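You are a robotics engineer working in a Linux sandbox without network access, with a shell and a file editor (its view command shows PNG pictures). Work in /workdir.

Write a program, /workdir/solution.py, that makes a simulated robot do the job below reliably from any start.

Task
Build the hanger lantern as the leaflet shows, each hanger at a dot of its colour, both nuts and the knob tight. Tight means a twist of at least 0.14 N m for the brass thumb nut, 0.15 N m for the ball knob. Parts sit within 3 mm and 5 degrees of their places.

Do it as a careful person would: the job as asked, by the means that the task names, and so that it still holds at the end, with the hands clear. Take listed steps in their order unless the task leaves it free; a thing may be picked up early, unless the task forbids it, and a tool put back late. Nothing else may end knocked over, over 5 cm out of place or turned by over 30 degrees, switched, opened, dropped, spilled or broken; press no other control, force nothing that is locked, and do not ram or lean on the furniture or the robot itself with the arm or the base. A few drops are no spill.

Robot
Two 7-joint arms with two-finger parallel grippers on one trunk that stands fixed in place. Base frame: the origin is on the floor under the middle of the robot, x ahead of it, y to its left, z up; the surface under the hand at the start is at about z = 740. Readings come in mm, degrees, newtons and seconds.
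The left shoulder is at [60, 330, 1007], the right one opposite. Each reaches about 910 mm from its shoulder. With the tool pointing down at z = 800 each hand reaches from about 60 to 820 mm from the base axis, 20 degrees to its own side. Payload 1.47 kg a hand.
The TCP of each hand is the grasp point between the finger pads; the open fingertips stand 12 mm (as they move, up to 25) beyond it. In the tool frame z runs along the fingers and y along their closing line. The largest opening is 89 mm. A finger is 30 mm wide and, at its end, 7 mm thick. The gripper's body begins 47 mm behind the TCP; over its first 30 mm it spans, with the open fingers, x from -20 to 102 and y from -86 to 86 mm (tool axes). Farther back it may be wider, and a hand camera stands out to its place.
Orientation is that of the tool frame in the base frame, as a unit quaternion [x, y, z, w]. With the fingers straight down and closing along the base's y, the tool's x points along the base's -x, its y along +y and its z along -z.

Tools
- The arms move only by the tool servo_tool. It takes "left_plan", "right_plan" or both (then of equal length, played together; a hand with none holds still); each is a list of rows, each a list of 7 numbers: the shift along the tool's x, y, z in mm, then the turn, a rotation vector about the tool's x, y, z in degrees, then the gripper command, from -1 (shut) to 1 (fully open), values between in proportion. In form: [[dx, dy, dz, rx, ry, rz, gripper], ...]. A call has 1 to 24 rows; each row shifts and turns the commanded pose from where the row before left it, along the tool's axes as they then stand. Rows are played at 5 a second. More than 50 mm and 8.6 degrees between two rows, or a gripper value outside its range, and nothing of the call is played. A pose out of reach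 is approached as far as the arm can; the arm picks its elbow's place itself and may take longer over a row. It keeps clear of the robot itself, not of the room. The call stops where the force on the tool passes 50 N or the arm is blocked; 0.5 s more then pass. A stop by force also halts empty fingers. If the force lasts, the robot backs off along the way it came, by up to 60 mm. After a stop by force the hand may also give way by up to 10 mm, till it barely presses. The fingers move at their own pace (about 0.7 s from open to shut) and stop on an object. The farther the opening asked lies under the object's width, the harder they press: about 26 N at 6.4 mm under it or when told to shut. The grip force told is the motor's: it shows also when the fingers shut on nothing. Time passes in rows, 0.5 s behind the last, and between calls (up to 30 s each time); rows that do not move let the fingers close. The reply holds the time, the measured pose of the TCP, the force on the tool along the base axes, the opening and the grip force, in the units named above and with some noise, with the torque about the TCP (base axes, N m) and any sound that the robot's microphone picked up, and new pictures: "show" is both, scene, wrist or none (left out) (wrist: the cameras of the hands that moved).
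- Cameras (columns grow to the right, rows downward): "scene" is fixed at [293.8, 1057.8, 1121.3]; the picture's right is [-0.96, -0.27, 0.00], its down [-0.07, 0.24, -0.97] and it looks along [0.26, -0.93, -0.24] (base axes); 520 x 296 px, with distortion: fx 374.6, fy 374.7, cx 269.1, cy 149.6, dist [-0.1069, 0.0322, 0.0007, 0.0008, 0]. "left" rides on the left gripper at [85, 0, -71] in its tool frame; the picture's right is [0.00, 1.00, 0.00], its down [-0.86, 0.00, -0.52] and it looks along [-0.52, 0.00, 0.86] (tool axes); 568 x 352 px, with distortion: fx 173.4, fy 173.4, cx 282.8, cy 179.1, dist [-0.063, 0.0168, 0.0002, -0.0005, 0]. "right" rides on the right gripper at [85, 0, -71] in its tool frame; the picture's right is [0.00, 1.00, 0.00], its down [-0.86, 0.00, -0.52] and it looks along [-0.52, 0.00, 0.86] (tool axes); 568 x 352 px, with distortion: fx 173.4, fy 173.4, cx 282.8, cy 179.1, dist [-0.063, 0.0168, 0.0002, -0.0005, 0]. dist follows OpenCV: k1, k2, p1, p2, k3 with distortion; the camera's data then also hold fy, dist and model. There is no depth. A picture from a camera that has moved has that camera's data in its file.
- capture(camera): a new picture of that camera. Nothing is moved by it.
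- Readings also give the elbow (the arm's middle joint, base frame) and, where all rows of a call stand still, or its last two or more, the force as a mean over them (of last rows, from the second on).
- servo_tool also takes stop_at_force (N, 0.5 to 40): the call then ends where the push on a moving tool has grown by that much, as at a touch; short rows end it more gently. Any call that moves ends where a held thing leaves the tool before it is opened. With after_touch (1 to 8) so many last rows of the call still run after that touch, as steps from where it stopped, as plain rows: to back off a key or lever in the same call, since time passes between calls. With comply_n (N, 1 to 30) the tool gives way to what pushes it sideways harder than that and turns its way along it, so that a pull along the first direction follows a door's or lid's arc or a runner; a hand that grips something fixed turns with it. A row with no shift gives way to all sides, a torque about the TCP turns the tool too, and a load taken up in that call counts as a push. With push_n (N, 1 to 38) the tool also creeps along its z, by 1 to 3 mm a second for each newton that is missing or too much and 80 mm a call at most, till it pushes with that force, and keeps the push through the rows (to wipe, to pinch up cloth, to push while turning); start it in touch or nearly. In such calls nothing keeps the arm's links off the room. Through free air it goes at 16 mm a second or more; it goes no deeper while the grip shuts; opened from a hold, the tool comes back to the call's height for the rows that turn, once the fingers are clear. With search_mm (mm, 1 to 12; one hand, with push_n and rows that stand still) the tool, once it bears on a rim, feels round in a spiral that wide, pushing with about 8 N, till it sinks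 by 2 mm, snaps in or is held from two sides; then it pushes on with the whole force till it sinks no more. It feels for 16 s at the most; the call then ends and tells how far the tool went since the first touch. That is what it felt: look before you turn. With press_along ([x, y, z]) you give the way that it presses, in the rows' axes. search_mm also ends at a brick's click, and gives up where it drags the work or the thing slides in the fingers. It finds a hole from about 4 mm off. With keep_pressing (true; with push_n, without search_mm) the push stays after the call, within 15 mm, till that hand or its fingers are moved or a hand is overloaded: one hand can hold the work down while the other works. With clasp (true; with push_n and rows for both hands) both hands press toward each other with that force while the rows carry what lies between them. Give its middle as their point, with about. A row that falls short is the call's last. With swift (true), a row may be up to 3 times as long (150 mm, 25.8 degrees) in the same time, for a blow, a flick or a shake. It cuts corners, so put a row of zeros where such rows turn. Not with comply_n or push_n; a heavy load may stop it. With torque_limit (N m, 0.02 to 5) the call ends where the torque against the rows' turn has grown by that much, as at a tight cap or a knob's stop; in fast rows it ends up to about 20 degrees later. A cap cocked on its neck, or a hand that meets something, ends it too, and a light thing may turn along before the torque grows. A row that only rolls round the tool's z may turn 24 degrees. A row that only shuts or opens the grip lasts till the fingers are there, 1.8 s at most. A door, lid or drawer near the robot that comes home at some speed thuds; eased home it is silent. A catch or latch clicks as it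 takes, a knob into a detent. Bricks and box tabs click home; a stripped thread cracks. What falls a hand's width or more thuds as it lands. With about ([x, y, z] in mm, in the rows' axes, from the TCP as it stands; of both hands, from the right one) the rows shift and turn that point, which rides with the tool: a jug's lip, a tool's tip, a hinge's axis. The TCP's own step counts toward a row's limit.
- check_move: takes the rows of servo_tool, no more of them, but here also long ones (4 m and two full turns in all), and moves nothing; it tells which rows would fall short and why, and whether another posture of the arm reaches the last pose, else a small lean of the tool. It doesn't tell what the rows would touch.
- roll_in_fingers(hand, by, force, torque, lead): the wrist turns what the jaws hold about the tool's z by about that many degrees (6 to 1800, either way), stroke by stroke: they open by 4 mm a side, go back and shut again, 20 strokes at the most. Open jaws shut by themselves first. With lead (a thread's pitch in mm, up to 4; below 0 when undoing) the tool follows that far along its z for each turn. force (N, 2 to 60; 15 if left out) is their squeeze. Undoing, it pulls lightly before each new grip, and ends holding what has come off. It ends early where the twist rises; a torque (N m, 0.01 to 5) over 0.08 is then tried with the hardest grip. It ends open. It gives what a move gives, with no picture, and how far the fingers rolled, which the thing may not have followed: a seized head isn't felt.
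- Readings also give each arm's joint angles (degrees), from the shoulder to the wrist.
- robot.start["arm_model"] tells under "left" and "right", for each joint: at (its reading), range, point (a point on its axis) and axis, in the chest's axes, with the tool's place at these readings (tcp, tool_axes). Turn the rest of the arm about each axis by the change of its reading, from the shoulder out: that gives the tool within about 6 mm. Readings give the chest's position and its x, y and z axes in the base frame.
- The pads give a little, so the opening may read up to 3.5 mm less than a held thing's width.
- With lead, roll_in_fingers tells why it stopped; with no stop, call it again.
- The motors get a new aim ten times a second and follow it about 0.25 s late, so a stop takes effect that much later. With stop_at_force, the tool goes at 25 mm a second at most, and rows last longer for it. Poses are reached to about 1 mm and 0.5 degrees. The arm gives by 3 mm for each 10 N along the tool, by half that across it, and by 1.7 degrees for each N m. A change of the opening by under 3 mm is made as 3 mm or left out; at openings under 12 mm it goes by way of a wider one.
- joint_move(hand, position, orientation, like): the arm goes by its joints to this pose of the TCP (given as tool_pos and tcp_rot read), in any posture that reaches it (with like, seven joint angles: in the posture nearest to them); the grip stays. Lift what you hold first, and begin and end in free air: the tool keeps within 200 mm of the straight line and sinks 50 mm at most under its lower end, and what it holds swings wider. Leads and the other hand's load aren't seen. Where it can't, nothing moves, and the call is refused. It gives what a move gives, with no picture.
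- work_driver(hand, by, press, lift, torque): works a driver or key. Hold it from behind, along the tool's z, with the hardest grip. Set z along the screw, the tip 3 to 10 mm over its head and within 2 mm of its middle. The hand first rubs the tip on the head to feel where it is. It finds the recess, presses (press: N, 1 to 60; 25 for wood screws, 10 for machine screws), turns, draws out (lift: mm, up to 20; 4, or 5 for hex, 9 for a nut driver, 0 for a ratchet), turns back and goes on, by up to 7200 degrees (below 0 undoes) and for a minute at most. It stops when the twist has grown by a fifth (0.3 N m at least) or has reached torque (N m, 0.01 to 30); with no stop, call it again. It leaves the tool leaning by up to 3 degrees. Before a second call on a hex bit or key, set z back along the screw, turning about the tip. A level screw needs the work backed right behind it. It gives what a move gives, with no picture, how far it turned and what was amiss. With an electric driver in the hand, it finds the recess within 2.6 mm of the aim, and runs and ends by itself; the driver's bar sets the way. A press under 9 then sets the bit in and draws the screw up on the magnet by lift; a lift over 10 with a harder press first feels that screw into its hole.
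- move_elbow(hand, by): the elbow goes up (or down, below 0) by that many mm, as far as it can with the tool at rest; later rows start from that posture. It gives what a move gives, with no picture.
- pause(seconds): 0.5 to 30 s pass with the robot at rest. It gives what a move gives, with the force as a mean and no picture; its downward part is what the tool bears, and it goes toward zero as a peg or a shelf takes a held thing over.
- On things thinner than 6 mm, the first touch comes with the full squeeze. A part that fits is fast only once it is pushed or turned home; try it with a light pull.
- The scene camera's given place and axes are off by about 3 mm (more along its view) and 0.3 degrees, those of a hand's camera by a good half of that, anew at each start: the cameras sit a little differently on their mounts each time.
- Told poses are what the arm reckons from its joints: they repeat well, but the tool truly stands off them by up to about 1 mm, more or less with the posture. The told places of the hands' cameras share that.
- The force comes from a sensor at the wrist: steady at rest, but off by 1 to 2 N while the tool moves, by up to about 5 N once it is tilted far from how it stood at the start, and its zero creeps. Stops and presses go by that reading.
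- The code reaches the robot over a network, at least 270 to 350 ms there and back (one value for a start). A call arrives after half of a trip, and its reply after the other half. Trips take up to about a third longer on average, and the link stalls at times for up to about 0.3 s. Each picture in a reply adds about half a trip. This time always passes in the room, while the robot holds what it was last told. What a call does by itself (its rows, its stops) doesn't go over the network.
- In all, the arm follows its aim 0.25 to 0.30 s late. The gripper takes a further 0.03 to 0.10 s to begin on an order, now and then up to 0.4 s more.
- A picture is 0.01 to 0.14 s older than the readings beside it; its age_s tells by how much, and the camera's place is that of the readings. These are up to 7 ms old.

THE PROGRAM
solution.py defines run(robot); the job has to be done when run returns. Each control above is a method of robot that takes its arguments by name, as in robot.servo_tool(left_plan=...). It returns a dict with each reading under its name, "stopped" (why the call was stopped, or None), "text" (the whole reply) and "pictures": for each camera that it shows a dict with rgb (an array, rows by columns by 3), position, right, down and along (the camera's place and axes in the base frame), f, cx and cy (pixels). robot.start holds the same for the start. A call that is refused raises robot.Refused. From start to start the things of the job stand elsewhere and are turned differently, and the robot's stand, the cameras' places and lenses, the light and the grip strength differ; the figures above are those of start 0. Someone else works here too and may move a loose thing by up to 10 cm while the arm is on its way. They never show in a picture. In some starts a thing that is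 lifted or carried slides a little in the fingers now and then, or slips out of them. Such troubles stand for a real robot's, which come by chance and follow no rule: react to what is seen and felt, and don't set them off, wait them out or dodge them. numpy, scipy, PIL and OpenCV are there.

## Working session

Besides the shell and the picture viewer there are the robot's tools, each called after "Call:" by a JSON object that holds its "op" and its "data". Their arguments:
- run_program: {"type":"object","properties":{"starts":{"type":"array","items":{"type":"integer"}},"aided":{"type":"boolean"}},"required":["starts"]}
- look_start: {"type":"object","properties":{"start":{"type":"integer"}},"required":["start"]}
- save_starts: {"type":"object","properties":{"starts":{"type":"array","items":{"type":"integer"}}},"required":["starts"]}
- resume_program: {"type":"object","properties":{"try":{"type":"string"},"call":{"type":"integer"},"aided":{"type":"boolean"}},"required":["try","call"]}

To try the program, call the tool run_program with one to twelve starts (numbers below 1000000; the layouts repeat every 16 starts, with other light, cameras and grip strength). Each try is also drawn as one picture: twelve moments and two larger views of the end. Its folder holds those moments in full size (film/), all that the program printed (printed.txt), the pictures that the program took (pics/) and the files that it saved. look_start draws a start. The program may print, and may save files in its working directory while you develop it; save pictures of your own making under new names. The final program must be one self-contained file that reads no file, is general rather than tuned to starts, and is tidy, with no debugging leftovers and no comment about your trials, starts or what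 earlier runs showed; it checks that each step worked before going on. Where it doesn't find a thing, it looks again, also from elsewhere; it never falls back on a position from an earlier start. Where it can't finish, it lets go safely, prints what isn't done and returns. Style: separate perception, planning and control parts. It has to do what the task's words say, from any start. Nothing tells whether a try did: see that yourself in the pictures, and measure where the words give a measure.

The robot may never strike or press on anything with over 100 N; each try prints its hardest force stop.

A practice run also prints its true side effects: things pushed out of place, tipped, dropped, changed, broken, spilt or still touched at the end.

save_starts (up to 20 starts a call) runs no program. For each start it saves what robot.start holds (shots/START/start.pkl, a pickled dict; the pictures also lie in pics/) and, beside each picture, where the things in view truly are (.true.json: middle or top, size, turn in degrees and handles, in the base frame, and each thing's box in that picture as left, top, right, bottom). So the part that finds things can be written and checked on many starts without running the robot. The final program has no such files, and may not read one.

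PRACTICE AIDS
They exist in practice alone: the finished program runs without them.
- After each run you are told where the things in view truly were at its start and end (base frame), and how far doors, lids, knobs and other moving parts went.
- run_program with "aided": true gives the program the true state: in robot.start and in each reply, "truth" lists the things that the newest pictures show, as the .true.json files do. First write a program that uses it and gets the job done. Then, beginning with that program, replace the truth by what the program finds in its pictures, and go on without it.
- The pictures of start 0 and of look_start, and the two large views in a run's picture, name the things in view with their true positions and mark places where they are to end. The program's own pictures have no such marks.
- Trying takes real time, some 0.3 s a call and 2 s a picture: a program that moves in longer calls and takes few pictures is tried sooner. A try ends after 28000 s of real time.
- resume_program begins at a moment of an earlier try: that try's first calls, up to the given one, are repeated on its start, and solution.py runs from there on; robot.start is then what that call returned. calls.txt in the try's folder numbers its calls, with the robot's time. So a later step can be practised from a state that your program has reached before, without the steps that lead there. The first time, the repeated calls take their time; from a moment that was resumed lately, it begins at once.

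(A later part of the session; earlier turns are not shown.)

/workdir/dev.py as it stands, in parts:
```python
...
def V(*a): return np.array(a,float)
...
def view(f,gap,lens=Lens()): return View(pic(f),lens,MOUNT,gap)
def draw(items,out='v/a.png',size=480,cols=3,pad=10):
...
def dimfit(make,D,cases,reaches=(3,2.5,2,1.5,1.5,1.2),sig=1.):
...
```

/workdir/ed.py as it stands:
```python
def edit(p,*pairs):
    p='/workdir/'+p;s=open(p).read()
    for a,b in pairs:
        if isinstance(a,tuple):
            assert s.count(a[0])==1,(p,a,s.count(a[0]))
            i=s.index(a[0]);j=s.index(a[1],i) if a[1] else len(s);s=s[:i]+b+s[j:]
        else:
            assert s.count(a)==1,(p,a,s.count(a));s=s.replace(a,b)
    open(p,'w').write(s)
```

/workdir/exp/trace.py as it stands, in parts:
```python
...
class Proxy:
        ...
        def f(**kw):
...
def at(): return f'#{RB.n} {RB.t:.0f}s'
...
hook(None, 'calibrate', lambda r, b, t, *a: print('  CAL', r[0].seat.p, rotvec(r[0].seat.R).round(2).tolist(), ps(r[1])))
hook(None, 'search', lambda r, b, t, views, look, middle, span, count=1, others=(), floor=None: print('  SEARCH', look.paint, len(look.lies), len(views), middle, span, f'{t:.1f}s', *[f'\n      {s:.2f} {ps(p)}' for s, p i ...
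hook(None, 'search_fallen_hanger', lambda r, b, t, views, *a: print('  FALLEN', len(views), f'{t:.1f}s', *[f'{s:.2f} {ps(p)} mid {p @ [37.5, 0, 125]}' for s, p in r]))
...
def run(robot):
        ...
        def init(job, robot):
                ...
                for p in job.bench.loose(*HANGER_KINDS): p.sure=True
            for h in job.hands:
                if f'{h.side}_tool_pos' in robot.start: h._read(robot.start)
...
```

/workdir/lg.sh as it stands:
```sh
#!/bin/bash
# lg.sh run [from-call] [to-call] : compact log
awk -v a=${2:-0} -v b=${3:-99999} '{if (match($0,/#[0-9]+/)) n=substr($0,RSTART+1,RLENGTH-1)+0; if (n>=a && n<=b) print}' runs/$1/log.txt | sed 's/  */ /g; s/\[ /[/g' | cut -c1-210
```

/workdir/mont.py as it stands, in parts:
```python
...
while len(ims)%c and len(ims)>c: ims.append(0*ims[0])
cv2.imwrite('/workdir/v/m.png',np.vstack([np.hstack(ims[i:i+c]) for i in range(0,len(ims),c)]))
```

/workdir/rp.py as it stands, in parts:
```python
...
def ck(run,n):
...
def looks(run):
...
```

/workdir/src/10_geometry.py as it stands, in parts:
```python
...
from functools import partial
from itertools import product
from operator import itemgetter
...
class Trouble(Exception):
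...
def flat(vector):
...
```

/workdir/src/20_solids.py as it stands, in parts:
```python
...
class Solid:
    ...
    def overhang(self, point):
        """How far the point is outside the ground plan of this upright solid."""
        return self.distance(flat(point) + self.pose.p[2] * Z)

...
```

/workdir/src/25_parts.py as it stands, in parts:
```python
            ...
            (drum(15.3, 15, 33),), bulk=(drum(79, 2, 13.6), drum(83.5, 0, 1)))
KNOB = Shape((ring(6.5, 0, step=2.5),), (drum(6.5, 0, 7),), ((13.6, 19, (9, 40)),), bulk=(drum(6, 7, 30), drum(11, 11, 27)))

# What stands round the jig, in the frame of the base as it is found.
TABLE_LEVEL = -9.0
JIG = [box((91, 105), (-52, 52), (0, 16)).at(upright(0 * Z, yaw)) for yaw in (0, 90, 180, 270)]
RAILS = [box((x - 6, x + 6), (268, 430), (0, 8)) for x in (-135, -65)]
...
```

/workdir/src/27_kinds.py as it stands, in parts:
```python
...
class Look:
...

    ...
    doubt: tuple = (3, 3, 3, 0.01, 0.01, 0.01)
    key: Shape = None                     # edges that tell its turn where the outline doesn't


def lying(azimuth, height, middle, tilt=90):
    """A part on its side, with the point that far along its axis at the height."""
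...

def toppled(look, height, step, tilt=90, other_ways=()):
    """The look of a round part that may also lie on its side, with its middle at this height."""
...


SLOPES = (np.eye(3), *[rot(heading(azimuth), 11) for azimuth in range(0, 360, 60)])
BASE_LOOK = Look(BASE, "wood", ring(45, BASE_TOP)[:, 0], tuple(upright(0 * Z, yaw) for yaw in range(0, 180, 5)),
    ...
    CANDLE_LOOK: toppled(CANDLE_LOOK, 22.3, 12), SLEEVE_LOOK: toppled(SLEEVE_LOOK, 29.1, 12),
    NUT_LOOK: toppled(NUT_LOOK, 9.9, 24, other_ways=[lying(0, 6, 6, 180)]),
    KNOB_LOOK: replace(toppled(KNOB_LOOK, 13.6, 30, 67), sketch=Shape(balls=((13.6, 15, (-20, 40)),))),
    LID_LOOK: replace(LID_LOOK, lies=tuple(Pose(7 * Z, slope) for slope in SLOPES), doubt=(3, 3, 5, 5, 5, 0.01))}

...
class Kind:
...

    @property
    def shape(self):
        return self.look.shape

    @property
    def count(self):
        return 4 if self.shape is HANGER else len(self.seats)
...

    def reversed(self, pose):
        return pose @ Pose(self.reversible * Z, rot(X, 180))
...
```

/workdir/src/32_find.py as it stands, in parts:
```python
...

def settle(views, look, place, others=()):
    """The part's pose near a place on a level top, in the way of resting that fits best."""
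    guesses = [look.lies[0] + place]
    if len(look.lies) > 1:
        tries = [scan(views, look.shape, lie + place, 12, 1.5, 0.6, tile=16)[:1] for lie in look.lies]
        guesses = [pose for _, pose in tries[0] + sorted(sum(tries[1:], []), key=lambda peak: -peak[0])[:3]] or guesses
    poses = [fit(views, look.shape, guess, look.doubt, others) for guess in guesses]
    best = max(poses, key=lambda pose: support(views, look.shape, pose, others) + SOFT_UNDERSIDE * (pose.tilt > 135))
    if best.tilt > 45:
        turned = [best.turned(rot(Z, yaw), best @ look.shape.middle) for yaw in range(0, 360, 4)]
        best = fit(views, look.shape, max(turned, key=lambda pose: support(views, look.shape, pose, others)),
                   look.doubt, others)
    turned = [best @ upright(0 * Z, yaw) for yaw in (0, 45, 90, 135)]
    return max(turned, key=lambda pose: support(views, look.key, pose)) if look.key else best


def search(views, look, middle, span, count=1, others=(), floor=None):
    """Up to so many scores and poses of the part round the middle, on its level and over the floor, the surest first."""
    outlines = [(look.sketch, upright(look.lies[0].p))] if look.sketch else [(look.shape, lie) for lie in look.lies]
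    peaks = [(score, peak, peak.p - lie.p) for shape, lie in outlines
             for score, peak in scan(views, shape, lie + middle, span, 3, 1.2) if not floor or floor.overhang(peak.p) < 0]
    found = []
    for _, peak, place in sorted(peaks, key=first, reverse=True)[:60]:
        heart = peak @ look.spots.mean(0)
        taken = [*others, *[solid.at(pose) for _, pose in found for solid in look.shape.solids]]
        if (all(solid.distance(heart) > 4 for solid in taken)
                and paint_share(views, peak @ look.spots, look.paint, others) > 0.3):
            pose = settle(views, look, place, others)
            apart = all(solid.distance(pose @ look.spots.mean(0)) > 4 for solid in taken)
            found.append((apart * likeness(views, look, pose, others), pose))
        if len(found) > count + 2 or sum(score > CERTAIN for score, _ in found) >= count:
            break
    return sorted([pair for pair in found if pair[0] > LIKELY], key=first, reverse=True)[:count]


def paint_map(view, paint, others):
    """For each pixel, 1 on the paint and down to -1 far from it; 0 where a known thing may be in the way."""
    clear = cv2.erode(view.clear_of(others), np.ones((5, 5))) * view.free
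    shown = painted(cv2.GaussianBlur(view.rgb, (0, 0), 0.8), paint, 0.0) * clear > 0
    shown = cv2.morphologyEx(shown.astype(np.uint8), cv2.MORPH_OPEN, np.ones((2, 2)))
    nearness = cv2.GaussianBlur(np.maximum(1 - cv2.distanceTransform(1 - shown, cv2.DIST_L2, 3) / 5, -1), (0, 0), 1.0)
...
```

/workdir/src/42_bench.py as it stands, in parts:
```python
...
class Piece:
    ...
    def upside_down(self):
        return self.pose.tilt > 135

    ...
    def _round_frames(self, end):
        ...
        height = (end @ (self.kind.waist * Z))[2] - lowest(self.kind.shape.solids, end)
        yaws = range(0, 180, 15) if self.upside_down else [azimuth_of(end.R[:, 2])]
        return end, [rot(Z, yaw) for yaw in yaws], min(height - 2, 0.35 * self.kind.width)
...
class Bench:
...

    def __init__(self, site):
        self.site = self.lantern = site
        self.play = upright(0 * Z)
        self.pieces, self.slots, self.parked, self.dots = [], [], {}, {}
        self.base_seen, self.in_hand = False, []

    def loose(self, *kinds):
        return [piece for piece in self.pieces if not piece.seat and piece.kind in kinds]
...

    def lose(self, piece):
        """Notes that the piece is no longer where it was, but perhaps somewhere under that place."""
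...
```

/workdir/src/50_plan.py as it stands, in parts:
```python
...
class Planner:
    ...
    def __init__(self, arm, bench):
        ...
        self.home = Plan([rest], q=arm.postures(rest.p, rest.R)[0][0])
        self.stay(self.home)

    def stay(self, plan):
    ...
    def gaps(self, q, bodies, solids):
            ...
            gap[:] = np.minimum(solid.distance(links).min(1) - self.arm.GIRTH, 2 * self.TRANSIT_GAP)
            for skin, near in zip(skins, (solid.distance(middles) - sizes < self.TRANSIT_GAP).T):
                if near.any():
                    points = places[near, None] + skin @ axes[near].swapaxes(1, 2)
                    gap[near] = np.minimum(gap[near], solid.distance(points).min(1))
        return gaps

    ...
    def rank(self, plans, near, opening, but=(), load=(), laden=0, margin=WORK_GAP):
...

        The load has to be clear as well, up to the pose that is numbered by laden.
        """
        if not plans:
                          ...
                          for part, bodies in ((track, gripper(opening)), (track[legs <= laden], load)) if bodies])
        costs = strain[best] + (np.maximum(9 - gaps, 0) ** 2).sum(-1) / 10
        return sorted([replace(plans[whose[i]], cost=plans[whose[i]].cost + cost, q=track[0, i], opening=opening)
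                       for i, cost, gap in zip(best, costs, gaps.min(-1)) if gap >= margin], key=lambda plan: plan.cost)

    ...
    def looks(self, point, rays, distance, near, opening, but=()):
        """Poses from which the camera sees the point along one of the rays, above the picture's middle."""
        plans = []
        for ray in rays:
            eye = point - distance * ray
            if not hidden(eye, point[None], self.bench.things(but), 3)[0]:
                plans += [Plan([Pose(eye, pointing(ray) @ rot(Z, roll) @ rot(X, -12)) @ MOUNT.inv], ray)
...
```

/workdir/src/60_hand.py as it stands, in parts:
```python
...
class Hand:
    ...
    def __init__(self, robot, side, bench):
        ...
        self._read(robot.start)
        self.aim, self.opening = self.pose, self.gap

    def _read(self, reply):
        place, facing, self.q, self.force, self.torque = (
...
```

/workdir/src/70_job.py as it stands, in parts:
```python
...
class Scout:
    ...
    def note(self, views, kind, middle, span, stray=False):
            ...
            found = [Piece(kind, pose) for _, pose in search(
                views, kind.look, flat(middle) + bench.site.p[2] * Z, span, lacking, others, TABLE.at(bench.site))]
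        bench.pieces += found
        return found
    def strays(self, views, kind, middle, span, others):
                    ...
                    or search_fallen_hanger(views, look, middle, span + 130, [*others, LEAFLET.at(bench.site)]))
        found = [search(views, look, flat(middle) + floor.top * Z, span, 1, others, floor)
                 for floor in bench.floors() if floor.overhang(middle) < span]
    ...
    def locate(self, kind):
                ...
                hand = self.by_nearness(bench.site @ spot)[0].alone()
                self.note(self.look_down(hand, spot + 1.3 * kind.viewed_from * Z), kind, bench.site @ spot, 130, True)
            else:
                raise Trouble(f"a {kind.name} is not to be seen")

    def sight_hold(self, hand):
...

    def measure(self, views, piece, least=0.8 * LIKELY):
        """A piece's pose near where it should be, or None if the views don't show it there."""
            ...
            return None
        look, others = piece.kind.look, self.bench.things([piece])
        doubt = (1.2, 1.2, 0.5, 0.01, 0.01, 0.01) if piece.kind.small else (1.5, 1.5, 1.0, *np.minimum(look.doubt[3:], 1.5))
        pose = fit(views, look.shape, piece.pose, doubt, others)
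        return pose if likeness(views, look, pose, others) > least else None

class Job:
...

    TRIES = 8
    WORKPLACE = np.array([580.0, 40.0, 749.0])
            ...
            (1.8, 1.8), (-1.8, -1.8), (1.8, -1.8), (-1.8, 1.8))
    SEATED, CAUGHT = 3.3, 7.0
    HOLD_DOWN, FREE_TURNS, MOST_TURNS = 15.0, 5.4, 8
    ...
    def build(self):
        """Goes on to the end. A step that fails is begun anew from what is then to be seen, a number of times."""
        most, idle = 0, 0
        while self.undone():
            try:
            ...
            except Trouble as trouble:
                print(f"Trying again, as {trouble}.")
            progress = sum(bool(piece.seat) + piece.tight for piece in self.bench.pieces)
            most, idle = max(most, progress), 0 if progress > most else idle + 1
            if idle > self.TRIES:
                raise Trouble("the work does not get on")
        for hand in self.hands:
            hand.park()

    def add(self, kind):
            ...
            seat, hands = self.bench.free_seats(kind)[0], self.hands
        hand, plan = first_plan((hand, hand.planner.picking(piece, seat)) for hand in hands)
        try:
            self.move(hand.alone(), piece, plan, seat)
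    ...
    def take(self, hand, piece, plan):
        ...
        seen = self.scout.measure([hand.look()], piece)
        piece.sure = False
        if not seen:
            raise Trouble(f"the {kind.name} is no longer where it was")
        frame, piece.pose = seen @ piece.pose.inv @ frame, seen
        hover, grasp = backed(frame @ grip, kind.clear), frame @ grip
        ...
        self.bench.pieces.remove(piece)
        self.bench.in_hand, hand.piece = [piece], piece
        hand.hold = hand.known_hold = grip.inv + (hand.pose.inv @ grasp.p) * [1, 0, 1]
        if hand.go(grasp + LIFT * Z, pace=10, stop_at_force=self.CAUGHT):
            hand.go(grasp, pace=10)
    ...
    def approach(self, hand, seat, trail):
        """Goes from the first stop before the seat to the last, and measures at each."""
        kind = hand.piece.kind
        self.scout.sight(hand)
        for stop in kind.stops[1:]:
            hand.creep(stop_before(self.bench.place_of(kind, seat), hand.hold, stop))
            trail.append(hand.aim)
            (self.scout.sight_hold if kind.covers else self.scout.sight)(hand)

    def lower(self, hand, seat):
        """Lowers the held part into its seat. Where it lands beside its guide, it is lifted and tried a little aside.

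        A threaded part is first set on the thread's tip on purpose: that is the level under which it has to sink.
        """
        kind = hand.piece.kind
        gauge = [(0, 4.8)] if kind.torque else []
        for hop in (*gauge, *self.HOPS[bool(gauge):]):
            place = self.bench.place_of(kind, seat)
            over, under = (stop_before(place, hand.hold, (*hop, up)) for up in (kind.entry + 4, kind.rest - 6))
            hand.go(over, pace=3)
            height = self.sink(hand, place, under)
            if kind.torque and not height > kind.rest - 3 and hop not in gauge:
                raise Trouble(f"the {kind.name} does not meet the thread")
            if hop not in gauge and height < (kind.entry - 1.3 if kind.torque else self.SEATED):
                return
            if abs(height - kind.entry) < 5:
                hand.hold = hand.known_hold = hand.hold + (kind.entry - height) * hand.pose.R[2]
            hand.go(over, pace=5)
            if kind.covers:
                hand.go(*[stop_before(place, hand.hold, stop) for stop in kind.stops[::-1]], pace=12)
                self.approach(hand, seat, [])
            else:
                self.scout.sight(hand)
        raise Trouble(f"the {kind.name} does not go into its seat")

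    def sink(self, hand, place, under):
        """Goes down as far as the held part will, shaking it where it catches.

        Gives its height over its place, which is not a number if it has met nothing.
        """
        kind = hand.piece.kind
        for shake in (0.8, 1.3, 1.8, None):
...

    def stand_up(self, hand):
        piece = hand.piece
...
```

```bash
cd /workdir && for s in 34 37 39 42; do echo "--- $s"; ./lg.sh 028_start$s | awk '/^DROP/{on=($2=="nut"||$2=="knob"); if(on) print; next} on&&/ look /{lk=lk" "$1} on&&/^ 0\.[0-9]/{print lk, $0; lk=""} on&&/truth (brass|ball)/&&!/ 0 \[7(49|50)/{print} on&&/^(RECOV|GIVE|Try)/{print}' | uniq | awk '!/truth/||!s[$0]++' | cut -c1-110| head -32; done
```

```text
--- 34
DROP nut 150
Trying again, as the nut slipped out of the fingers.
 #98 #101  0.57 [542.7 185.6 749.4] y-0.0 t0.0
 #103 #106  0.41 [538.4 185.6 742.6] y-0.0 t0.0
  0.67 [542.7 185.6 749.6] y-0.0 t0.0
RECOVERED nut #106 216s [542.7 185.6 749.6] y-0.0 t0.0
 truth brass thumb nut [543.0, 186.0, 793.0] -68.0 0 [787.0, 799.0]
DROP nut 230
Trying again, as the nut slipped out of the fingers.
 #108 #113 #121 #124  0.35 [541.2 185.3 743.1] y0.0 t0.0
  0.64 [545.9 184.9 749.6] y-0.0 t0.0
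 #126 #129  0.36 [541.7 185.5 742.4] y-0.0 t0.0
  0.65 [545.9 185.5 749.3] y-0.0 t0.0
RECOVERED nut #129 256s [545.9 185.5 749.3] y-0.0 t0.0
 #132 #135  0.55 [640. 239. 749.4] y-0.0 t0.0
 truth ball knob [640.0, 239.0, 803.0] -176.0 0 [787.0, 818.0]
DROP knob 100
Trying again, as the knob slipped out of the fingers.
 #138 #143 #151 #154  0.45 [703.1 185. 752.9] y163.3 t67.0
  0.48 [697.1 191.1 759.1] y166.2 t67.0
 #157 #160  0.49 [682.7 192.9 744.9] y0.0 t0.0
  0.52 [693.6 179. 756.2] y127.9 t67.0
 truth ball knob [685.0, 190.0, 762.0] -148.0 83 [742.0, 783.0]
Trying again, as no arm reaches there clear of other things.
GIVE UP knob
 truth brass thumb nut [546.0, 185.0, 793.0] -87.0 0 [787.0, 799.0]
DROP nut 80
Trying again, as the nut slipped out of the fingers.
 #163 #168 #176 #179  0.62 [546. 185.6 749.1] y-0.0 t0.0
 #181 #183  0.35 [545.8 180.9 742.5] y0.0 t0.0
  0.58 [545.7 185.3 749.4] y0.0 t0.0
RECOVERED nut #183 354s [545.7 185.3 749.4] y0.0 t0.0
--- 37
DROP nut 150
Trying again, as the nut slipped out of the fingers.
 #97 #100  0.31 [507.8 288.4 756.4] y12.0 t180.0
  0.44 [510.1 288.9 761.4] y140.1 t180.0
 #102 #104  0.40 [510.1 289.1 745.6] y-0.0 t0.0
  0.53 [509.8 289. 760.9] y-8.0 t180.0
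 truth brass thumb nut [510.0, 290.0, 755.0] -93.0 180 [749.0, 761.0]
 truth brass thumb nut [510.0, 290.0, 793.0] -93.0 180 [787.0, 799.0]
 truth brass thumb nut [524.0, 197.0, 807.0] 150.0 90 [794.0, 821.0]
 truth brass thumb nut [524.0, 201.0, 759.0] 146.0 90 [747.0, 771.0]
Trying again, as a nut is not to be seen.
GIVE UP nut
 #107 #112 #115 #122 #124 #126 #129 #131 #134 #137 #140 #143 #147 #150 #154 #158 #161 #165 #168 #170 #175 #177
DROP knob 100
Trying again, as the knob slipped out of the fingers.
 #180 #185 #193 #195  0.58 [599.6 255.1 749.1] y0.4 t0.0
  0.58 [599.6 255.2 749.1] y0.0 t0.0
RECOVERED knob #195 438s [599.6 255.2 749.1] y0.0 t0.0
DROP knob 200
Trying again, as the knob slipped out of the fingers.
 #198 #203 #211 #213  0.35 [612.8 298.5 742.6] y-0.0 t0.0
  0.32 [603.1 313. 754.3] y-56.2 t67.0
 #215 #217  0.39 [612.9 298.7 743.8] y0.0 t0.0
  0.39 [612.9 298.8 744. ] y0.0 t0.0
RECOVERED knob #217 477s [612.9 298.8 744. ] y0.0 t0.0
 #220 #222  0.48 [454.7 200.6 748.4] y-0.0 t0.0
--- 39
DROP nut 150
Trying again, as the nut slipped out of the fingers.
 #126 #129  0.30 [551.2 274. 755.1] y172.0 t180.0
  0.67 [551.4 273.9 749.1] y0.1 t0.0
RECOVERED nut #129 259s [551.4 273.9 749.1] y0.1 t0.0
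 truth brass thumb nut [552.0, 275.0, 793.0] -112.0 0 [787.0, 799.0]
DROP nut 230
Trying again, as the nut slipped out of the fingers.
 #132 #137 #145 #148  0.40 [552.3 268.4 742.5] y-0.0 t0.0
  0.67 [551.6 272.1 749.3] y-0.0 t0.0
RECOVERED nut #148 294s [551.6 272.1 749.3] y-0.0 t0.0
 #152 #155  0.54 [599.4 305.2 749.2] y-0.0 t0.0
DROP knob 100
Trying again, as the knob slipped out of the fingers.
 #157 #162 #170 #173  0.61 [602.3 309.8 749.1] y0.1 t0.0
  0.61 [602.3 309.8 749.2] y-0.0 t0.0
RECOVERED knob #173 335s [602.3 309.8 749.2] y-0.0 t0.0
 truth brass thumb nut [551.0, 272.0, 793.0] -130.0 0 [787.0, 799.0]
DROP nut 80
Trying again, as the nut slipped out of the fingers.
 #177 #182 #190 #193  0.32 [551.2 272.6 755.3] y-22.3 t180.0
  0.68 [551.5 272.5 749. ] y-0.0 t0.0
RECOVERED nut #193 368s [551.5 272.5 749. ] y-0.0 t0.0
DROP knob 200
Trying again, as the knob slipped out of the fingers.
 #197 #202 #210 #212  0.40 [570. 286.2 743.2] y0.0 t0.0
  0.40 [570. 286.2 743.3] y0.0 t0.0
RECOVERED knob #212 402s [570. 286.2 743.3] y0.0 t0.0
 #215 #217  0.52 [401. 221.4 748.5] y0.0 t0.0
--- 42
DROP nut 150
Trying again, as the nut slipped out of the fingers.
 #169 #172  0.32 [555.5 110.1 736.8] y-0.0 t0.0
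  0.63 [559.9 114.9 748.4] y0.1 t0.0
RECOVERED nut #172 327s [559.9 114.9 748.4] y0.1 t0.0
 truth brass thumb nut [561.0, 114.0, 793.0] 82.0 0 [787.0, 799.0]
DROP nut 230
Trying again, as the nut slipped out of the fingers.
 #174 #179 #187 #190  0.60 [559.4 114.1 749.2] y-0.0 t0.0
RECOVERED nut #190 360s [559.4 114.1 749.2] y-0.0 t0.0
 #194 #196  0.57 [596.4 183.5 748.9] y-0.0 t0.0
DROP knob 100
Trying again, as the knob slipped out of the fingers.
 #198 #203 #211 #213  0.61 [596.4 182.4 748.5] y-0.0 t0.0
  0.61 [596.4 182.4 748.6] y-0.0 t0.0
RECOVERED knob #213 400s [596.4 182.4 748.6] y-0.0 t0.0
 truth brass thumb nut [560.0, 114.0, 793.0] 100.0 0 [787.0, 799.0]
DROP nut 80
Trying again, as the nut slipped out of the fingers.
 #216 #221 #229 #232  0.68 [556.5 112.3 748.4] y-0.0 t0.0
RECOVERED nut #232 431s [556.5 112.3 748.4] y-0.0 t0.0
DROP knob 200
Trying again, as the knob slipped out of the fingers.
 #236 #241 #249 #251  0.37 [698.4 199.2 749.3] y145.9 t67.0
 #254 #257  0.37 [683.6 211. 743. ] y0.0 t0.0
  0.42 [693.8 225.1 754.5] y-126.0 t67.0
Trying again, as no arm reaches there clear of other things.
GIVE UP knob
 #261 #263  0.51 [393.3 144.8 748.1] y-0.0 t0.0
```

```bash
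cd /workdir && cat > mont2.py <<'E'
"mont2.py half k run:n:x,y,z ... crops round a world point"
from rp import *
h,k=int(sys.argv[1]),int(sys.argv[2]);ims=[]
for a in sys.argv[3:]:
    r,ns,p=a.split(':');L=looks(r)
    for n in ns.split(','):
        v=view(L[int(n)],30);u=v.project(np.array(eval(p),float)[None])[0].round().astype(int)
        im=cv2.copyMakeBorder(v.rgb[:,:,::-1].astype(np.uint8),h,h,h,h,0)[u[1]:u[1]+2*h,u[0]:u[0]+2*h]
        im=cv2.resize(im,(2*h*k,2*h*k),interpolation=cv2.INTER_CUBIC);cv2.putText(im,r[-2:]+':'+n,(5,20),0,0.6,(0,0,255),2);ims.append(im)
c=max(1,1300//ims[0].shape[1])
while len(ims)%c and len(ims)>c: ims.append(0*ims[0])
cv2.imwrite('/workdir/v/m.png',np.vstack([np.hstack(ims[i:i+c]) for i in range(0,len(ims),c)]))
E
python mont2.py 32 4 028_start34:157,160:685,190,762 028_start37:215,217:612,298,762 028_start39:210,212:570,286,762 028_start42:254,257:684,211,762 028_start37:122,124:524,201,759 028_start37:193,195:599,255,762 028_start37:102,104:510,290,755
```

```text
(no output)
```

View /workdir/v/m.png

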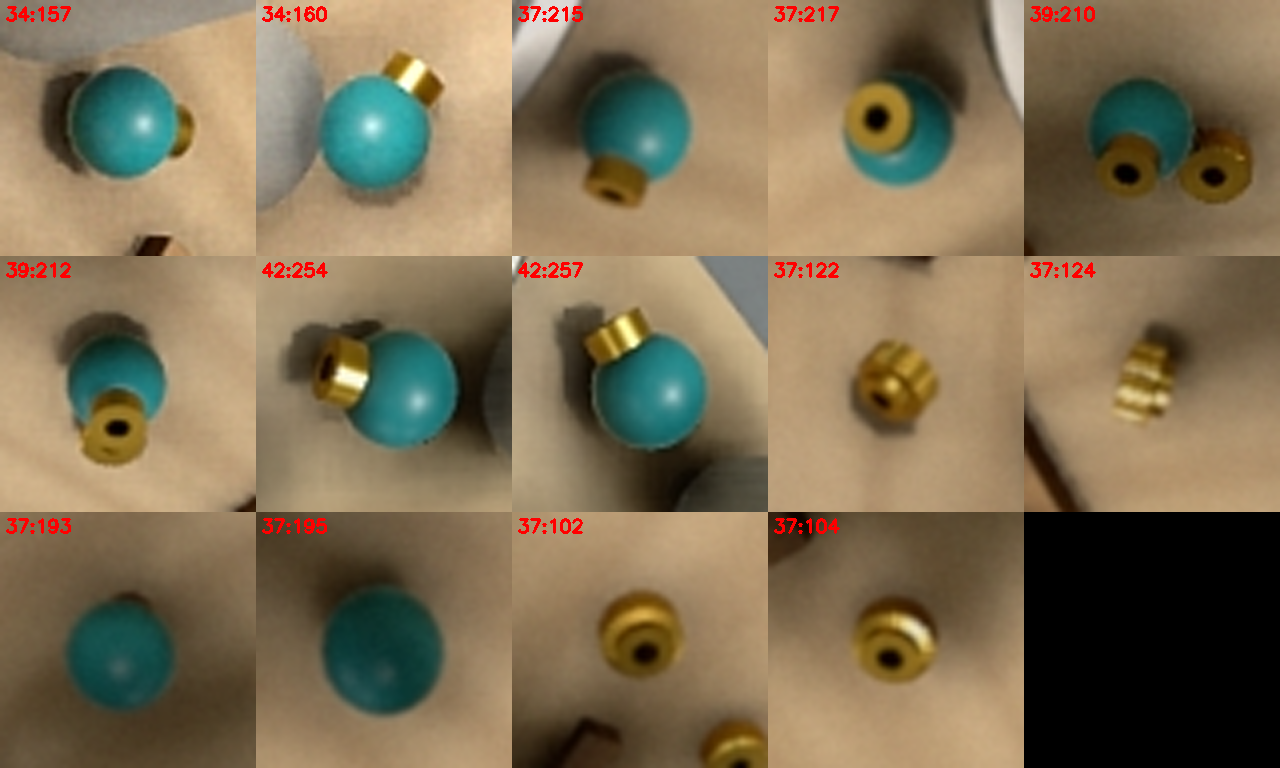

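```bash
cd /workdir && cat > t37.py <<'E'
from rp import *
def views_of(run,ns):
    L=looks(run);T=open(f'runs/{run}/log.txt').read();out=[]
    j=ck(run,max(int(f.split('_')[-1][:-4]) for f in glob.glob(f'runs/{run}/ck_*.pkl') if int(f.split('_')[-1][:-4])<ns[0]))
    for n in ns:
        m=re.search(rf'#{n} \d+s look (\w+)',T);g=re.findall(rf' {m[1][0]} p\[.*gap([\d.]+)',T[:m.start()])[-1]
        out.append(view(L[n],float(g),getattr(j,m[1]).lens))
    return j,out
KN=[('028_start34',(157,160),(684,191)),('028_start37',(215,217),(613,299)),('028_start39',(210,212),(570,286)),('028_start42',(254,257),(684,211))]
if __name__=='__main__':
  def make(D): return Shape((ring(D['rc'],D['z0'],step=2),),(drum(D['rc'],D['z0'],D['zc']),),((D['R'],19,(9,40)),),((D['rb'],D['z0'],-1),),bulk=(drum(6,7,30),drum(11,11,27)))
  D=dict(rc=7.8,z0=0,zc=7,R=13.6,rb=3);S=make(D);cases=[]
  for run,ns,xy in KN:
    j,vs=views_of(run,ns);ball=fit(vs,Shape(balls=((13.6,0,(-40,40)),)),upright([*xy,762.6]),(3,3,3,.01,.01,.01))
    c=[lying(a,0,19,t)+ball.p for t in range(66,181,6) for a in range(0,360,6)]
    best=max(c,key=lambda p:support(vs,S,p));print(ball.p,j.bench.site.p[2],ps(best),support(vs,S,best));cases.append([vs,best,(2,2,2,5,5,5),()])
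  S,P=dimfit(make,D,cases)
  for c,p in zip(cases,P): print(ps(p),support(c[0],S,p))
  j,vs=views_of('028_start37',(122,124));c=[lying(a,9.9,6)+V(524+dx,201+dy,749) for a in range(0,360,8) for dx in (-2,0,2) for dy in (-2,0,2)]
  b=fit(vs,NUT,max(c,key=lambda p:support(vs,NUT,p)),(2,2,2,5,5,5));lk=FALLEN_LOOKS[NUT_LOOK];print(ps(b),[support([v],NUT,b) for v in vs],paint_share(vs,b@lk.spots,'brass'))
  draw([(v,[(S,p,())]) for c,p in zip(cases,P) for v in c[0]]+[(v,[(NUT,b,())]) for v in vs],size=250,cols=5)
E
python t37.py
```

```text
[682.63 192.97 763.94] 749.1562007050572 [693.74 177.69 761.96] y126.0 t84.0 0.55595619738396
[612.93 298.75 762.81] 749.1012486066062 [601.32 303.92 776.93] y156.0 t138.0 0.5097779153398219
[570.03 286.18 762.14] 749.4595490255335 [570.03 286.18 781.14] y180.0 t180.0 0.451056505649163
[683.59 210.97 761.97] 747.8539039981366 [699.45 218.03 754.25] y-156.0 t66.0 0.4054087375365502
{'rc': (7.37, 0.06), 'z0': (0.56, 0.12), 'zc': (7.0, 1.0), 'R': (13.83, 0.04), 'rb': (3.28, 0.07)} res 0.13
[693.62 177.35 761.67] y126.1 t84.7 0.5338238027415235
[600.71 303.81 775.97] y156.0 t136.0 0.5242654186055873
[569.93 286.38 780.79] y180.0 t179.4 0.45091828757085334
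[699.89 216.64 753.83] y-156.1 t65.6 0.3889513039704787
[527.49 205.84 759.19] y-121.2 t87.3 [np.float64(0.28111586347377016), np.float64(0.04155172805339929)] 0.9523809523809523
```

View /workdir/v/a.png

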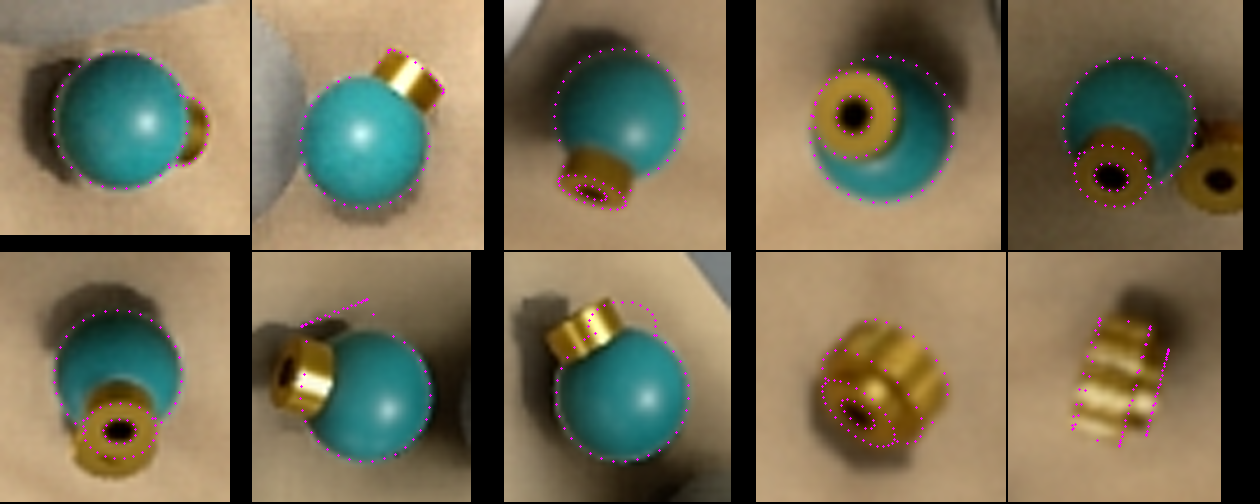

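```bash
cd /workdir && cp -r src /tmp/src_029 && cat > /tmp/e.py <<'E'
import sys; sys.path.insert(0,'/workdir')
from ed import edit
edit('src/25_parts.py',
 (("KNOB = Shape(","\n\n# What stands"), """KNOB = Shape((ring(7.4, 0.3, step=2.5),), (drum(7.4, 0, 7),), ((13.7, 19, (9, 40)),), ((3.2, 0, -1),),
             (drum(6, 7, 31), drum(11, 11, 27)))"""))
edit('src/27_kinds.py',
 ("""    key: Shape = None                     # edges that tell its turn where the outline doesn't
""","""    key: Shape = None                     # edges that tell its turn where the outline doesn't
    brass: tuple = ()                     # points of a brass fitting on it
    least: float = 0.3                    # the likeness from which on it counts as seen
"""),
 (("def toppled(","SLOPES ="),'''def toppled(look, height, step, tilts=(90,), **changes):
    """The look of a round part that may also rest at these tilts, with its middle at this height."""
    middle = look.shape.middle[2]
    lies = (*look.lies, *[lying(azimuth, height, middle, tilt) for tilt in tilts for azimuth in range(0, 360, step)])
    spots = ring(0.6 * height, middle)[:, 0]
    return replace(look, **{"spots": spots, "lies": lies, "doubt": (3, 3, 3, 0.01, 0.01, 3), **changes})


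'''),
 (("    NUT_LOOK: toppled","    LID_LOOK: replace"),'''    NUT_LOOK: toppled(replace(NUT_LOOK, lies=(upright(0 * Z), lying(0, 6, 6, 180))), 9.9, 24, least=0.13),
    KNOB_LOOK: toppled(KNOB_LOOK, 13.7, 30, (72, 96, 120, 144, 168), sketch=Shape(balls=((13.7, 15, (-20, 40)),)),
                       doubt=(3, 3, 3, 3, 3, 3), brass=np.concatenate([ring(5.5, 0), ring(7.4, 3)])[:, 0]),
'''))
edit('src/32_find.py',
 (("def settle(","def paint_map("),'''def settle(views, look, place, others=()):
    """The part's pose near a place on a level top, in the way of resting that fits best."""
    middle = look.shape.middle

    def paint_merit(pose):
        if not len(look.brass):
            return 0.0
        return 0.3 * paint_share(views, pose @ look.brass, "brass", [look.shape.bulk[-1].at(pose)])

    def merit(pose, guess):
        afloat = max(abs((pose @ middle - guess @ middle)[2]) - 2, 0)
        flipped = look.paint == "brass" and pose.tilt > 135
        return support(views, look.shape, pose, others) + paint_merit(pose) + SOFT_UNDERSIDE * flipped - 0.03 * afloat

    def refined(guesses):
        return max([(fit(views, look.shape, guess, look.doubt, others), guess) for guess in guesses],
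                   key=lambda pair: merit(*pair))[0]

    guesses = [look.lies[0] + place]
    if len(look.lies) > 1:
        plain, *rest = [scan(views, look.shape, lie + place, 12, 1.5, 0.6, tile=16)[:1] for lie in look.lies]
        rest = sorted(sum(rest, []), key=lambda peak: -peak[0] - paint_merit(peak[1]))
        guesses = [pose for _, pose in plain + rest[:3]] or guesses
    best = refined(guesses)
    if best.tilt > 45:
        turned = [best.turned(rot(Z, yaw), best @ middle) for yaw in range(0, 360, 4)]
        best = refined([max(turned, key=lambda pose: merit(pose, best))])
    turned = [best @ upright(0 * Z, yaw) for yaw in (0, 45, 90, 135)]
    return max(turned, key=lambda pose: support(views, look.key, pose)) if look.key else best


def search(views, look, middle, span, count=1, others=(), allowed=np.any):
    """Up to so many scores and poses of the part at allowed places round the middle, on its level, the surest first."""
    outlines = [(look.sketch, upright(look.lies[0].p))] if look.sketch else [(look.shape, lie) for lie in look.lies]
    peaks = [(score, peak, peak.p - lie.p) for shape, lie in outlines
             for score, peak in scan(views, shape, lie + middle, span, 3, 1.2)]
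    peaks = (pair for _, *pair in sorted(peaks, key=first, reverse=True)
             if paint_share(views, pair[0] @ look.spots, look.paint) > 0.3 and allowed(pair[1]))
    found = []
    for peak, place in islice(peaks, 60):
        heart = peak @ look.spots.mean(0)
        taken = [*others, *[solid.at(pose) for _, pose in found for solid in look.shape.solids]]
        if (all(solid.distance(heart) > 4 for solid in taken)
                and paint_share(views, peak @ look.spots, look.paint, others) > 0.3):
            pose = settle(views, look, place, others)
            apart = all(solid.distance(pose @ look.spots.mean(0)) > 4 for solid in taken)
            found.append((apart * likeness(views, look, pose, others), pose))
        if len(found) > count + 2 or sum(score > CERTAIN for score, _ in found) >= count:
            break
    return sorted([pair for pair in found if pair[0] > look.least], key=first, reverse=True)[:count]


'''))
edit('src/10_geometry.py',("import product","import islice, product"))
edit('src/42_bench.py',
 ("""    @property
    def standing(self):""","""    @property
    def look(self):
        return FALLEN_LOOKS.get(self.kind.look, self.kind.look) if self.fallen else self.kind.look

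    @property
    def standing(self):"""),
 ("return self.pose.tilt > 135","return self.pose.tilt > 112"),
 ("if self.upside_down else [azimuth_of","if end.tilt > 170 else [azimuth_of"),
 ("""        self.base_seen, self.in_hand = False, []
""","""        self.base_seen, self.in_hand = False, []
        self.snags, self.setbacks = [], 0
"""),
 ("""    def lose(self, piece):""","""    def on_table(self, point):
        return TABLE.at(self.site).overhang(point) < 0

    def bears(self, point):
        \"\"\"Whether the point is on a floor's top, and not well inside the next higher one.\"\"\"
        near = [(floor.top - point[2], floor.overhang(point)) for floor in self.floors()]
        return (any(abs(rise) < 1 and out < 0 for rise, out in near)
                and not any(1 < rise < 40 and out < -8 for rise, out in near))

    def shunned(self, piece):
        \"\"\"Whether it has twice come to nothing to go for something at this place.\"\"\"
        return piece.kind.small and sum(np.linalg.norm(piece.heart - snag) < 12 for snag in self.snags) > 1

    def lose(self, piece):"""))
edit('src/50_plan.py',
 ("""        self.stay(self.home)
""","""        self.chance = np.random.default_rng(0)
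"""),
 ("""            for skin, near in zip(skins, (solid.distance(middles) - sizes < self.TRANSIT_GAP).T):
                if near.any():
                    points = places[near, None] + skin @ axes[near].swapaxes(1, 2)
                    gap[near] = np.minimum(gap[near], solid.distance(points).min(1))
""","""            for body, skin, near in zip(bodies, skins, (solid.distance(middles) - sizes < self.TRANSIT_GAP).T):
                if not near.any():
                    continue
                if body.round and solid.round and 3 * solid.half[0] < body.half[0]:
                    distances = body.distance((solid.skin(6) - places[near, None]) @ axes[near])
                else:
                    distances = solid.distance(places[near, None] + skin @ axes[near].swapaxes(1, 2))
                gap[near] = np.minimum(gap[near], distances.min(1))
"""),
 ("""        The load has to be clear as well, up to the pose that is numbered by laden.
""","""        The load has to be clear as well, up to the pose that is numbered by laden. After setbacks, chance has a say,
        so that what has failed is not tried over and over.
"""),
 ("""** 2).sum(-1) / 10
""","""** 2).sum(-1) / 10
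        costs += 3 * max(self.bench.setbacks - 1, 0) * self.chance.uniform(-1, 1, len(best))
"""),
 ("""        plans = []
        for ray in rays:
            eye = point - distance * ray
            if not hidden(eye, point[None], self.bench.things(but), 3)[0]:""",
  """        plans, screens = [], [solid for solid in self.bench.things(but) if solid.distance(point) > 5]
        for ray in rays:
            eye = point - distance * ray
            if not hidden(eye, point[None], screens, 3)[0]:"""))
edit('src/60_hand.py',
 ("""        self.aim, self.opening = self.pose, self.gap
""","""        self.aim, self.opening = self.pose, self.gap
        self.planner.stay(Plan([self.pose], q=self.q, opening=self.gap))
"""))
edit('src/70_job.py',
 (("    SWEEP = ","\n\n    def __init__"),"""    SWEEP = [*product((-170, -20, 130), (-470, -320, -170, 150, 300, 450), [0]), (-170, 0, 0), (170, 0, 0), (0, 0, 200)]"""),
 ("lacking, others, TABLE.at(bench.site))]\n","lacking, others, bench.on_table)]\n        found = [piece for piece in found if not bench.shunned(piece)]\n"),
 ("span, 1, others, floor)","span, 1, others, bench.bears)"),
 ("""                self.note(self.look_down(hand, spot + 1.3 * kind.viewed_from * Z), kind, bench.site @ spot, 130, True)
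            else:
""","""                self.note(self.look_down(hand, spot + 1.3 * kind.viewed_from * Z), kind, bench.site @ spot, 130, True)
            else:
                bench.snags.clear()
"""),
 ("piece, least=0.8 * LIKELY):","piece, least=None):"),
 ("look, others = piece.kind.look, self.bench.things([piece])","look, others = piece.look, self.bench.things([piece])"),
 ("pose, others) > least else None","pose, others) > (least or 0.8 * look.least) else None"),
 ("TRIES = 8","TRIES = 12"),
 ("SEATED, CAUGHT = 3.3, 7.0","SEATED, CAUGHT, JAMMED = 3.3, 7.0, 20.0"),
 ("stop_at_force=self.CAUGHT)","stop_at_force=self.JAMMED if piece.standing else self.CAUGHT)"),
 ("""                print(f"Trying again, as {trouble}.")
            progress = sum(bool(piece.seat) + piece.tight for piece in self.bench.pieces)
            most, idle = max(most, progress), 0 if progress > most else idle + 1
""","""                print(f"Trying again, as {trouble}.")
                bench.setbacks += 1
            else:
                bench.setbacks = 0
            progress = sum(bool(piece.seat) + piece.tight for piece in bench.pieces)
            most, idle = max(most, progress), 0 if progress > most else idle + 1
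"""),
 ("        most, idle = 0, 0\n","        bench, most, idle = self.bench, 0, 0\n"),
 ("""        hand, plan = first_plan((hand, hand.planner.picking(piece, seat)) for hand in hands)
""","""        piece.sure = False
        self.bench.snags.append(piece.heart)
        hand, plan = first_plan((hand, hand.planner.picking(piece, seat)) for hand in hands)
"""),
 ("""        piece.sure = False
        if not seen:""","""        if not seen:"""),
 ("""        self.bench.in_hand, hand.piece = [piece], piece
""","""        self.bench.in_hand, self.bench.snags, hand.piece = [piece], [], piece
"""),
 (("        kind = hand.piece.kind\n        gauge = ","    def stand_up"),'''        kind = hand.piece.kind
        gauge = [(0, 4.8)] if kind.torque else []
        for hop in (*gauge, *self.HOPS[bool(gauge):]):
            place = self.bench.place_of(kind, seat)
            over, under = (stop_before(place, hand.hold, (*hop, up)) for up in (kind.entry + 4, kind.rest - 6))
            hand.go(over, pace=3)
            height = self.sink(hand, place, under, () if hop in gauge else self.SHAKES)
            if kind.torque and not height > kind.rest - 4 and hop not in gauge:
                raise Trouble(f"the {kind.name} does not meet the thread")
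            if hop not in gauge and height < kind.seated:
                return
            if abs(height - kind.entry) < 5 and (hop in gauge or not gauge):
                hand.hold = hand.known_hold = hand.hold + (kind.entry - height) * hand.pose.R[2]
            hand.go(over, pace=5)
            if kind.covers:
                hand.go(*[stop_before(place, hand.hold, stop) for stop in kind.stops[::-1]], pace=12)
                self.approach(hand, seat, [])
            else:
                self.scout.sight(hand)
        raise Trouble(f"the {kind.name} does not go into its seat")

    def sink(self, hand, place, under, shakes=SHAKES):
        """Goes down as far as the held part will, shaking it ever more where it catches.

        Gives its height over its place, which is not a number if it has met nothing.
        """
        kind = hand.piece.kind
        for count, shake in enumerate((*shakes, None)):
            if not hand.feel(under):
                return np.nan
            height = ((hand.pose @ hand.hold).p - place.p)[2]
            on_rim = count <= bool(kind.torque) and kind not in HANGER_KINDS
            if not shake or not kind.seated <= height < kind.entry + (1.5 if on_rim else -2.5):
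                return height
            pressed = hand.aim - 0.8 * Z
            hand.go(*[(pressed + shake * heading(60 * i)).turned(rot(Z, shake * np.sin(2.1 * i)), place.p)
                      for i in range(12)], pressed)

'''),
 ("    SEATED, CAUGHT, JAMMED = 3.3, 7.0, 20.0","    SHAKES = (0.8, 1.3, 1.8)\n    CAUGHT, JAMMED = 7.0, 20.0"))
edit('src/27_kinds.py',
 ("""    def reversed(self, pose):""","""    @property
    def seated(self):
        \"\"\"The height over its seat under which it has gone in.\"\"\"
        return self.rest + 1.2 if self.torque else 3.3

    def reversed(self, pose):"""))
E
python /tmp/e.py && sed -i 's/^    return j$/    j.bench.__dict__.setdefault("snags",[]);j.bench.setbacks=0\n    for h in j.hands: h.planner.chance=np.random.default_rng(0)\n    return j/' rp.py && sed -i 's/others=(), floor=None: print/others=(), allowed=None: print/; s/^            for h in job.hands:$/            job.bench.__dict__.setdefault("snags", []); job.bench.setbacks = 0\n            for h in job.hands:\n                h.planner.chance = np.random.default_rng(0)/' exp/trace.py && cat > t38.py <<'E'
from t37 import *
C=[(r,n,KNOBS,xy) for r,n,xy in KN]+[('028_start37',(193,195),KNOBS,(599,255)),('028_start42',(249,251),KNOBS,(600,190)),('028_start37',(122,124),NUTS,(524,201)),('028_start37',(102,104),NUTS,(510,290)),('028_start34',(103,106),NUTS,(543,186)),('028_start39',(145,148),NUTS,(552,272)),('029_start34',(184,186),NUTS,(617,9))]
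D=[]
for r,n,k,xy in C:
    j,vs=views_of(r,n);b=j.bench
    near=[p for p in b.loose(k) if np.linalg.norm(p.pose.p[:2]-xy)<60 or k is KNOBS];oth=b.things([RACK,*near])
    t=time.time();f=j.scout.strays(vs,k,V(*xy,749),140 if n[0]==249 else 30,oth);print(r,n,f'{time.time()-t:.1f}s',[(round(float(s),2),ps(p)) for s,p in f])
    if f: D+=[(v,[(k.shape,f[0][1],())]) for v in vs]
draw(D,size=160,cols=8)
E
python t38.py
```

```text
028_start34 (157, 160) 3.4s [(0.55, '[693.5  177.35 762.03] y126.1 t86.2'), (0.54, '[693.48 177.61 761.4 ] y115.6 t82.6')]
028_start37 (215, 217) 3.6s [(0.53, '[600.93 303.77 775.86] y149.5 t136.1'), (0.32, '[603.31 301.59 770.64] y-179.8 t147.9')]
028_start39 (210, 212) 2.7s [(0.47, '[570.07 286.41 780.56] y50.0 t179.1'), (0.39, '[569.32 287.21 743.2 ] y0.2 t3.5')]
028_start42 (254, 257) 2.7s [(0.43, '[689.56 228.63 758.65] y-107.7 t80.0'), (0.37, '[682.57 211.49 742.85] y-0.0 t3.2')]
028_start37 (193, 195) 2.6s [(0.57, '[599.86 255.13 748.96] y-0.0 t1.0'), (0.31, '[582.85 260.28 765.1 ] y-179.9 t116.7')]
028_start42 (249, 251) 0.2s []
028_start37 (122, 124) 5.0s [(0.21, '[516.93 193.07 756.19] y49.7 t90.0'), (0.19, '[519.65 203.84 751.67] y120.0 t180.0')]
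028_start37 (102, 104) 2.5s [(0.53, '[509.79 289.03 760.96] y-84.0 t180.0'), (0.4, '[509.99 289.1  745.53] y-0.0 t0.0')]
028_start34 (103, 106) 2.2s [(0.67, '[542.68 185.57 749.56] y-0.0 t0.0'), (0.41, '[538.45 185.58 742.67] y0.0 t0.0')]
028_start39 (145, 148) 2.1s [(0.67, '[551.59 272.14 749.31] y-0.0 t0.0'), (0.4, '[552.32 268.33 742.42] y-0.0 t0.0')]
029_start34 (184, 186) 2.5s [(0.39, '[599.47 -11.3  992.12] y-66.6 t180.0')]
```

```bash
cd /workdir && python - <<'E'
from ed import edit
edit('src/20_solids.py',("        return self.distance(flat(point) + self.pose.p[2] * Z)","        return replace(self, half=self.half + 1e4 * Z).distance(point)"))
E
python t38.py | cut -c1-120; cat > t39.py <<'E'
from t37 import *
j,vs=views_of('028_start37',(122,124))
for a in range(0,360,30):
    c=[lying(a,9.9,6)+V(524+dx,201+dy,749) for dx in np.arange(-4,4.1,1) for dy in np.arange(-4,4.1,1)]
    b=fit(vs,NUT,max(c,key=lambda p:support(vs,NUT,p)),(2,2,.5,.01,.01,3));print(a,ps(b),[round(float(support([v],NUT,b)),2) for v in vs])
E
python t39.py
```

```text
028_start34 (157, 160) 1.8s [(0.54, '[693.48 177.61 761.4 ] y115.6 t82.6')]
028_start37 (215, 217) 1.8s [(0.53, '[600.93 303.77 775.86] y149.5 t136.1')]
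028_start39 (210, 212) 1.8s [(0.47, '[570.07 286.41 780.56] y50.0 t179.1')]
028_start42 (254, 257) 1.8s [(0.43, '[689.56 228.63 758.65] y-107.7 t80.0')]
028_start37 (193, 195) 0.9s [(0.57, '[599.86 255.13 748.96] y-0.0 t1.0')]
028_start42 (249, 251) 0.2s []
028_start37 (122, 124) 1.9s [(0.21, '[516.93 193.07 756.19] y49.7 t90.0')]
028_start37 (102, 104) 1.9s [(0.53, '[509.79 289.03 760.96] y-84.0 t180.0')]
028_start34 (103, 106) 0.9s [(0.67, '[542.68 185.57 749.56] y-0.0 t0.0')]
028_start39 (145, 148) 0.9s [(0.67, '[551.59 272.14 749.31] y-0.0 t0.0')]
029_start34 (184, 186) 2.4s [(0.39, '[599.47 -11.3  992.12] y-66.6 t180.0')]
0 [515.76 204.91 759.36] y177.1 t90.0 [0.15, 0.15]
30 [517.81 195.99 758.64] y-144.8 t90.0 [0.22, 0.02]
60 [518.69 192.62 758.36] y58.1 t90.0 [0.32, 0.02]
90 [523.42 192.95 759.06] y84.7 t90.0 [0.2, -0.01]
120 [526.84 197.33 758.71] y120.2 t90.0 [0.09, 0.13]
150 [532.77 197.37 757.95] y-28.5 t90.0 [0.22, 0.12]
180 [531.41 204.48 758.58] y-177.8 t90.0 [0.12, 0.11]
210 [528.54 201.42 758.83] y34.4 t90.0 [0.18, -0.01]
240 [527.5  205.9  759.11] y-123.2 t90.0 [0.28, 0.09]
270 [522.69 205.31 758.9 ] y86.7 t90.0 [0.18, 0.05]
300 [519.55 211.07 759.43] y126.3 t90.0 [0.15, 0.04]
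330 [517.97 207.85 758.88] y150.7 t90.0 [0.15, 0.13]
```

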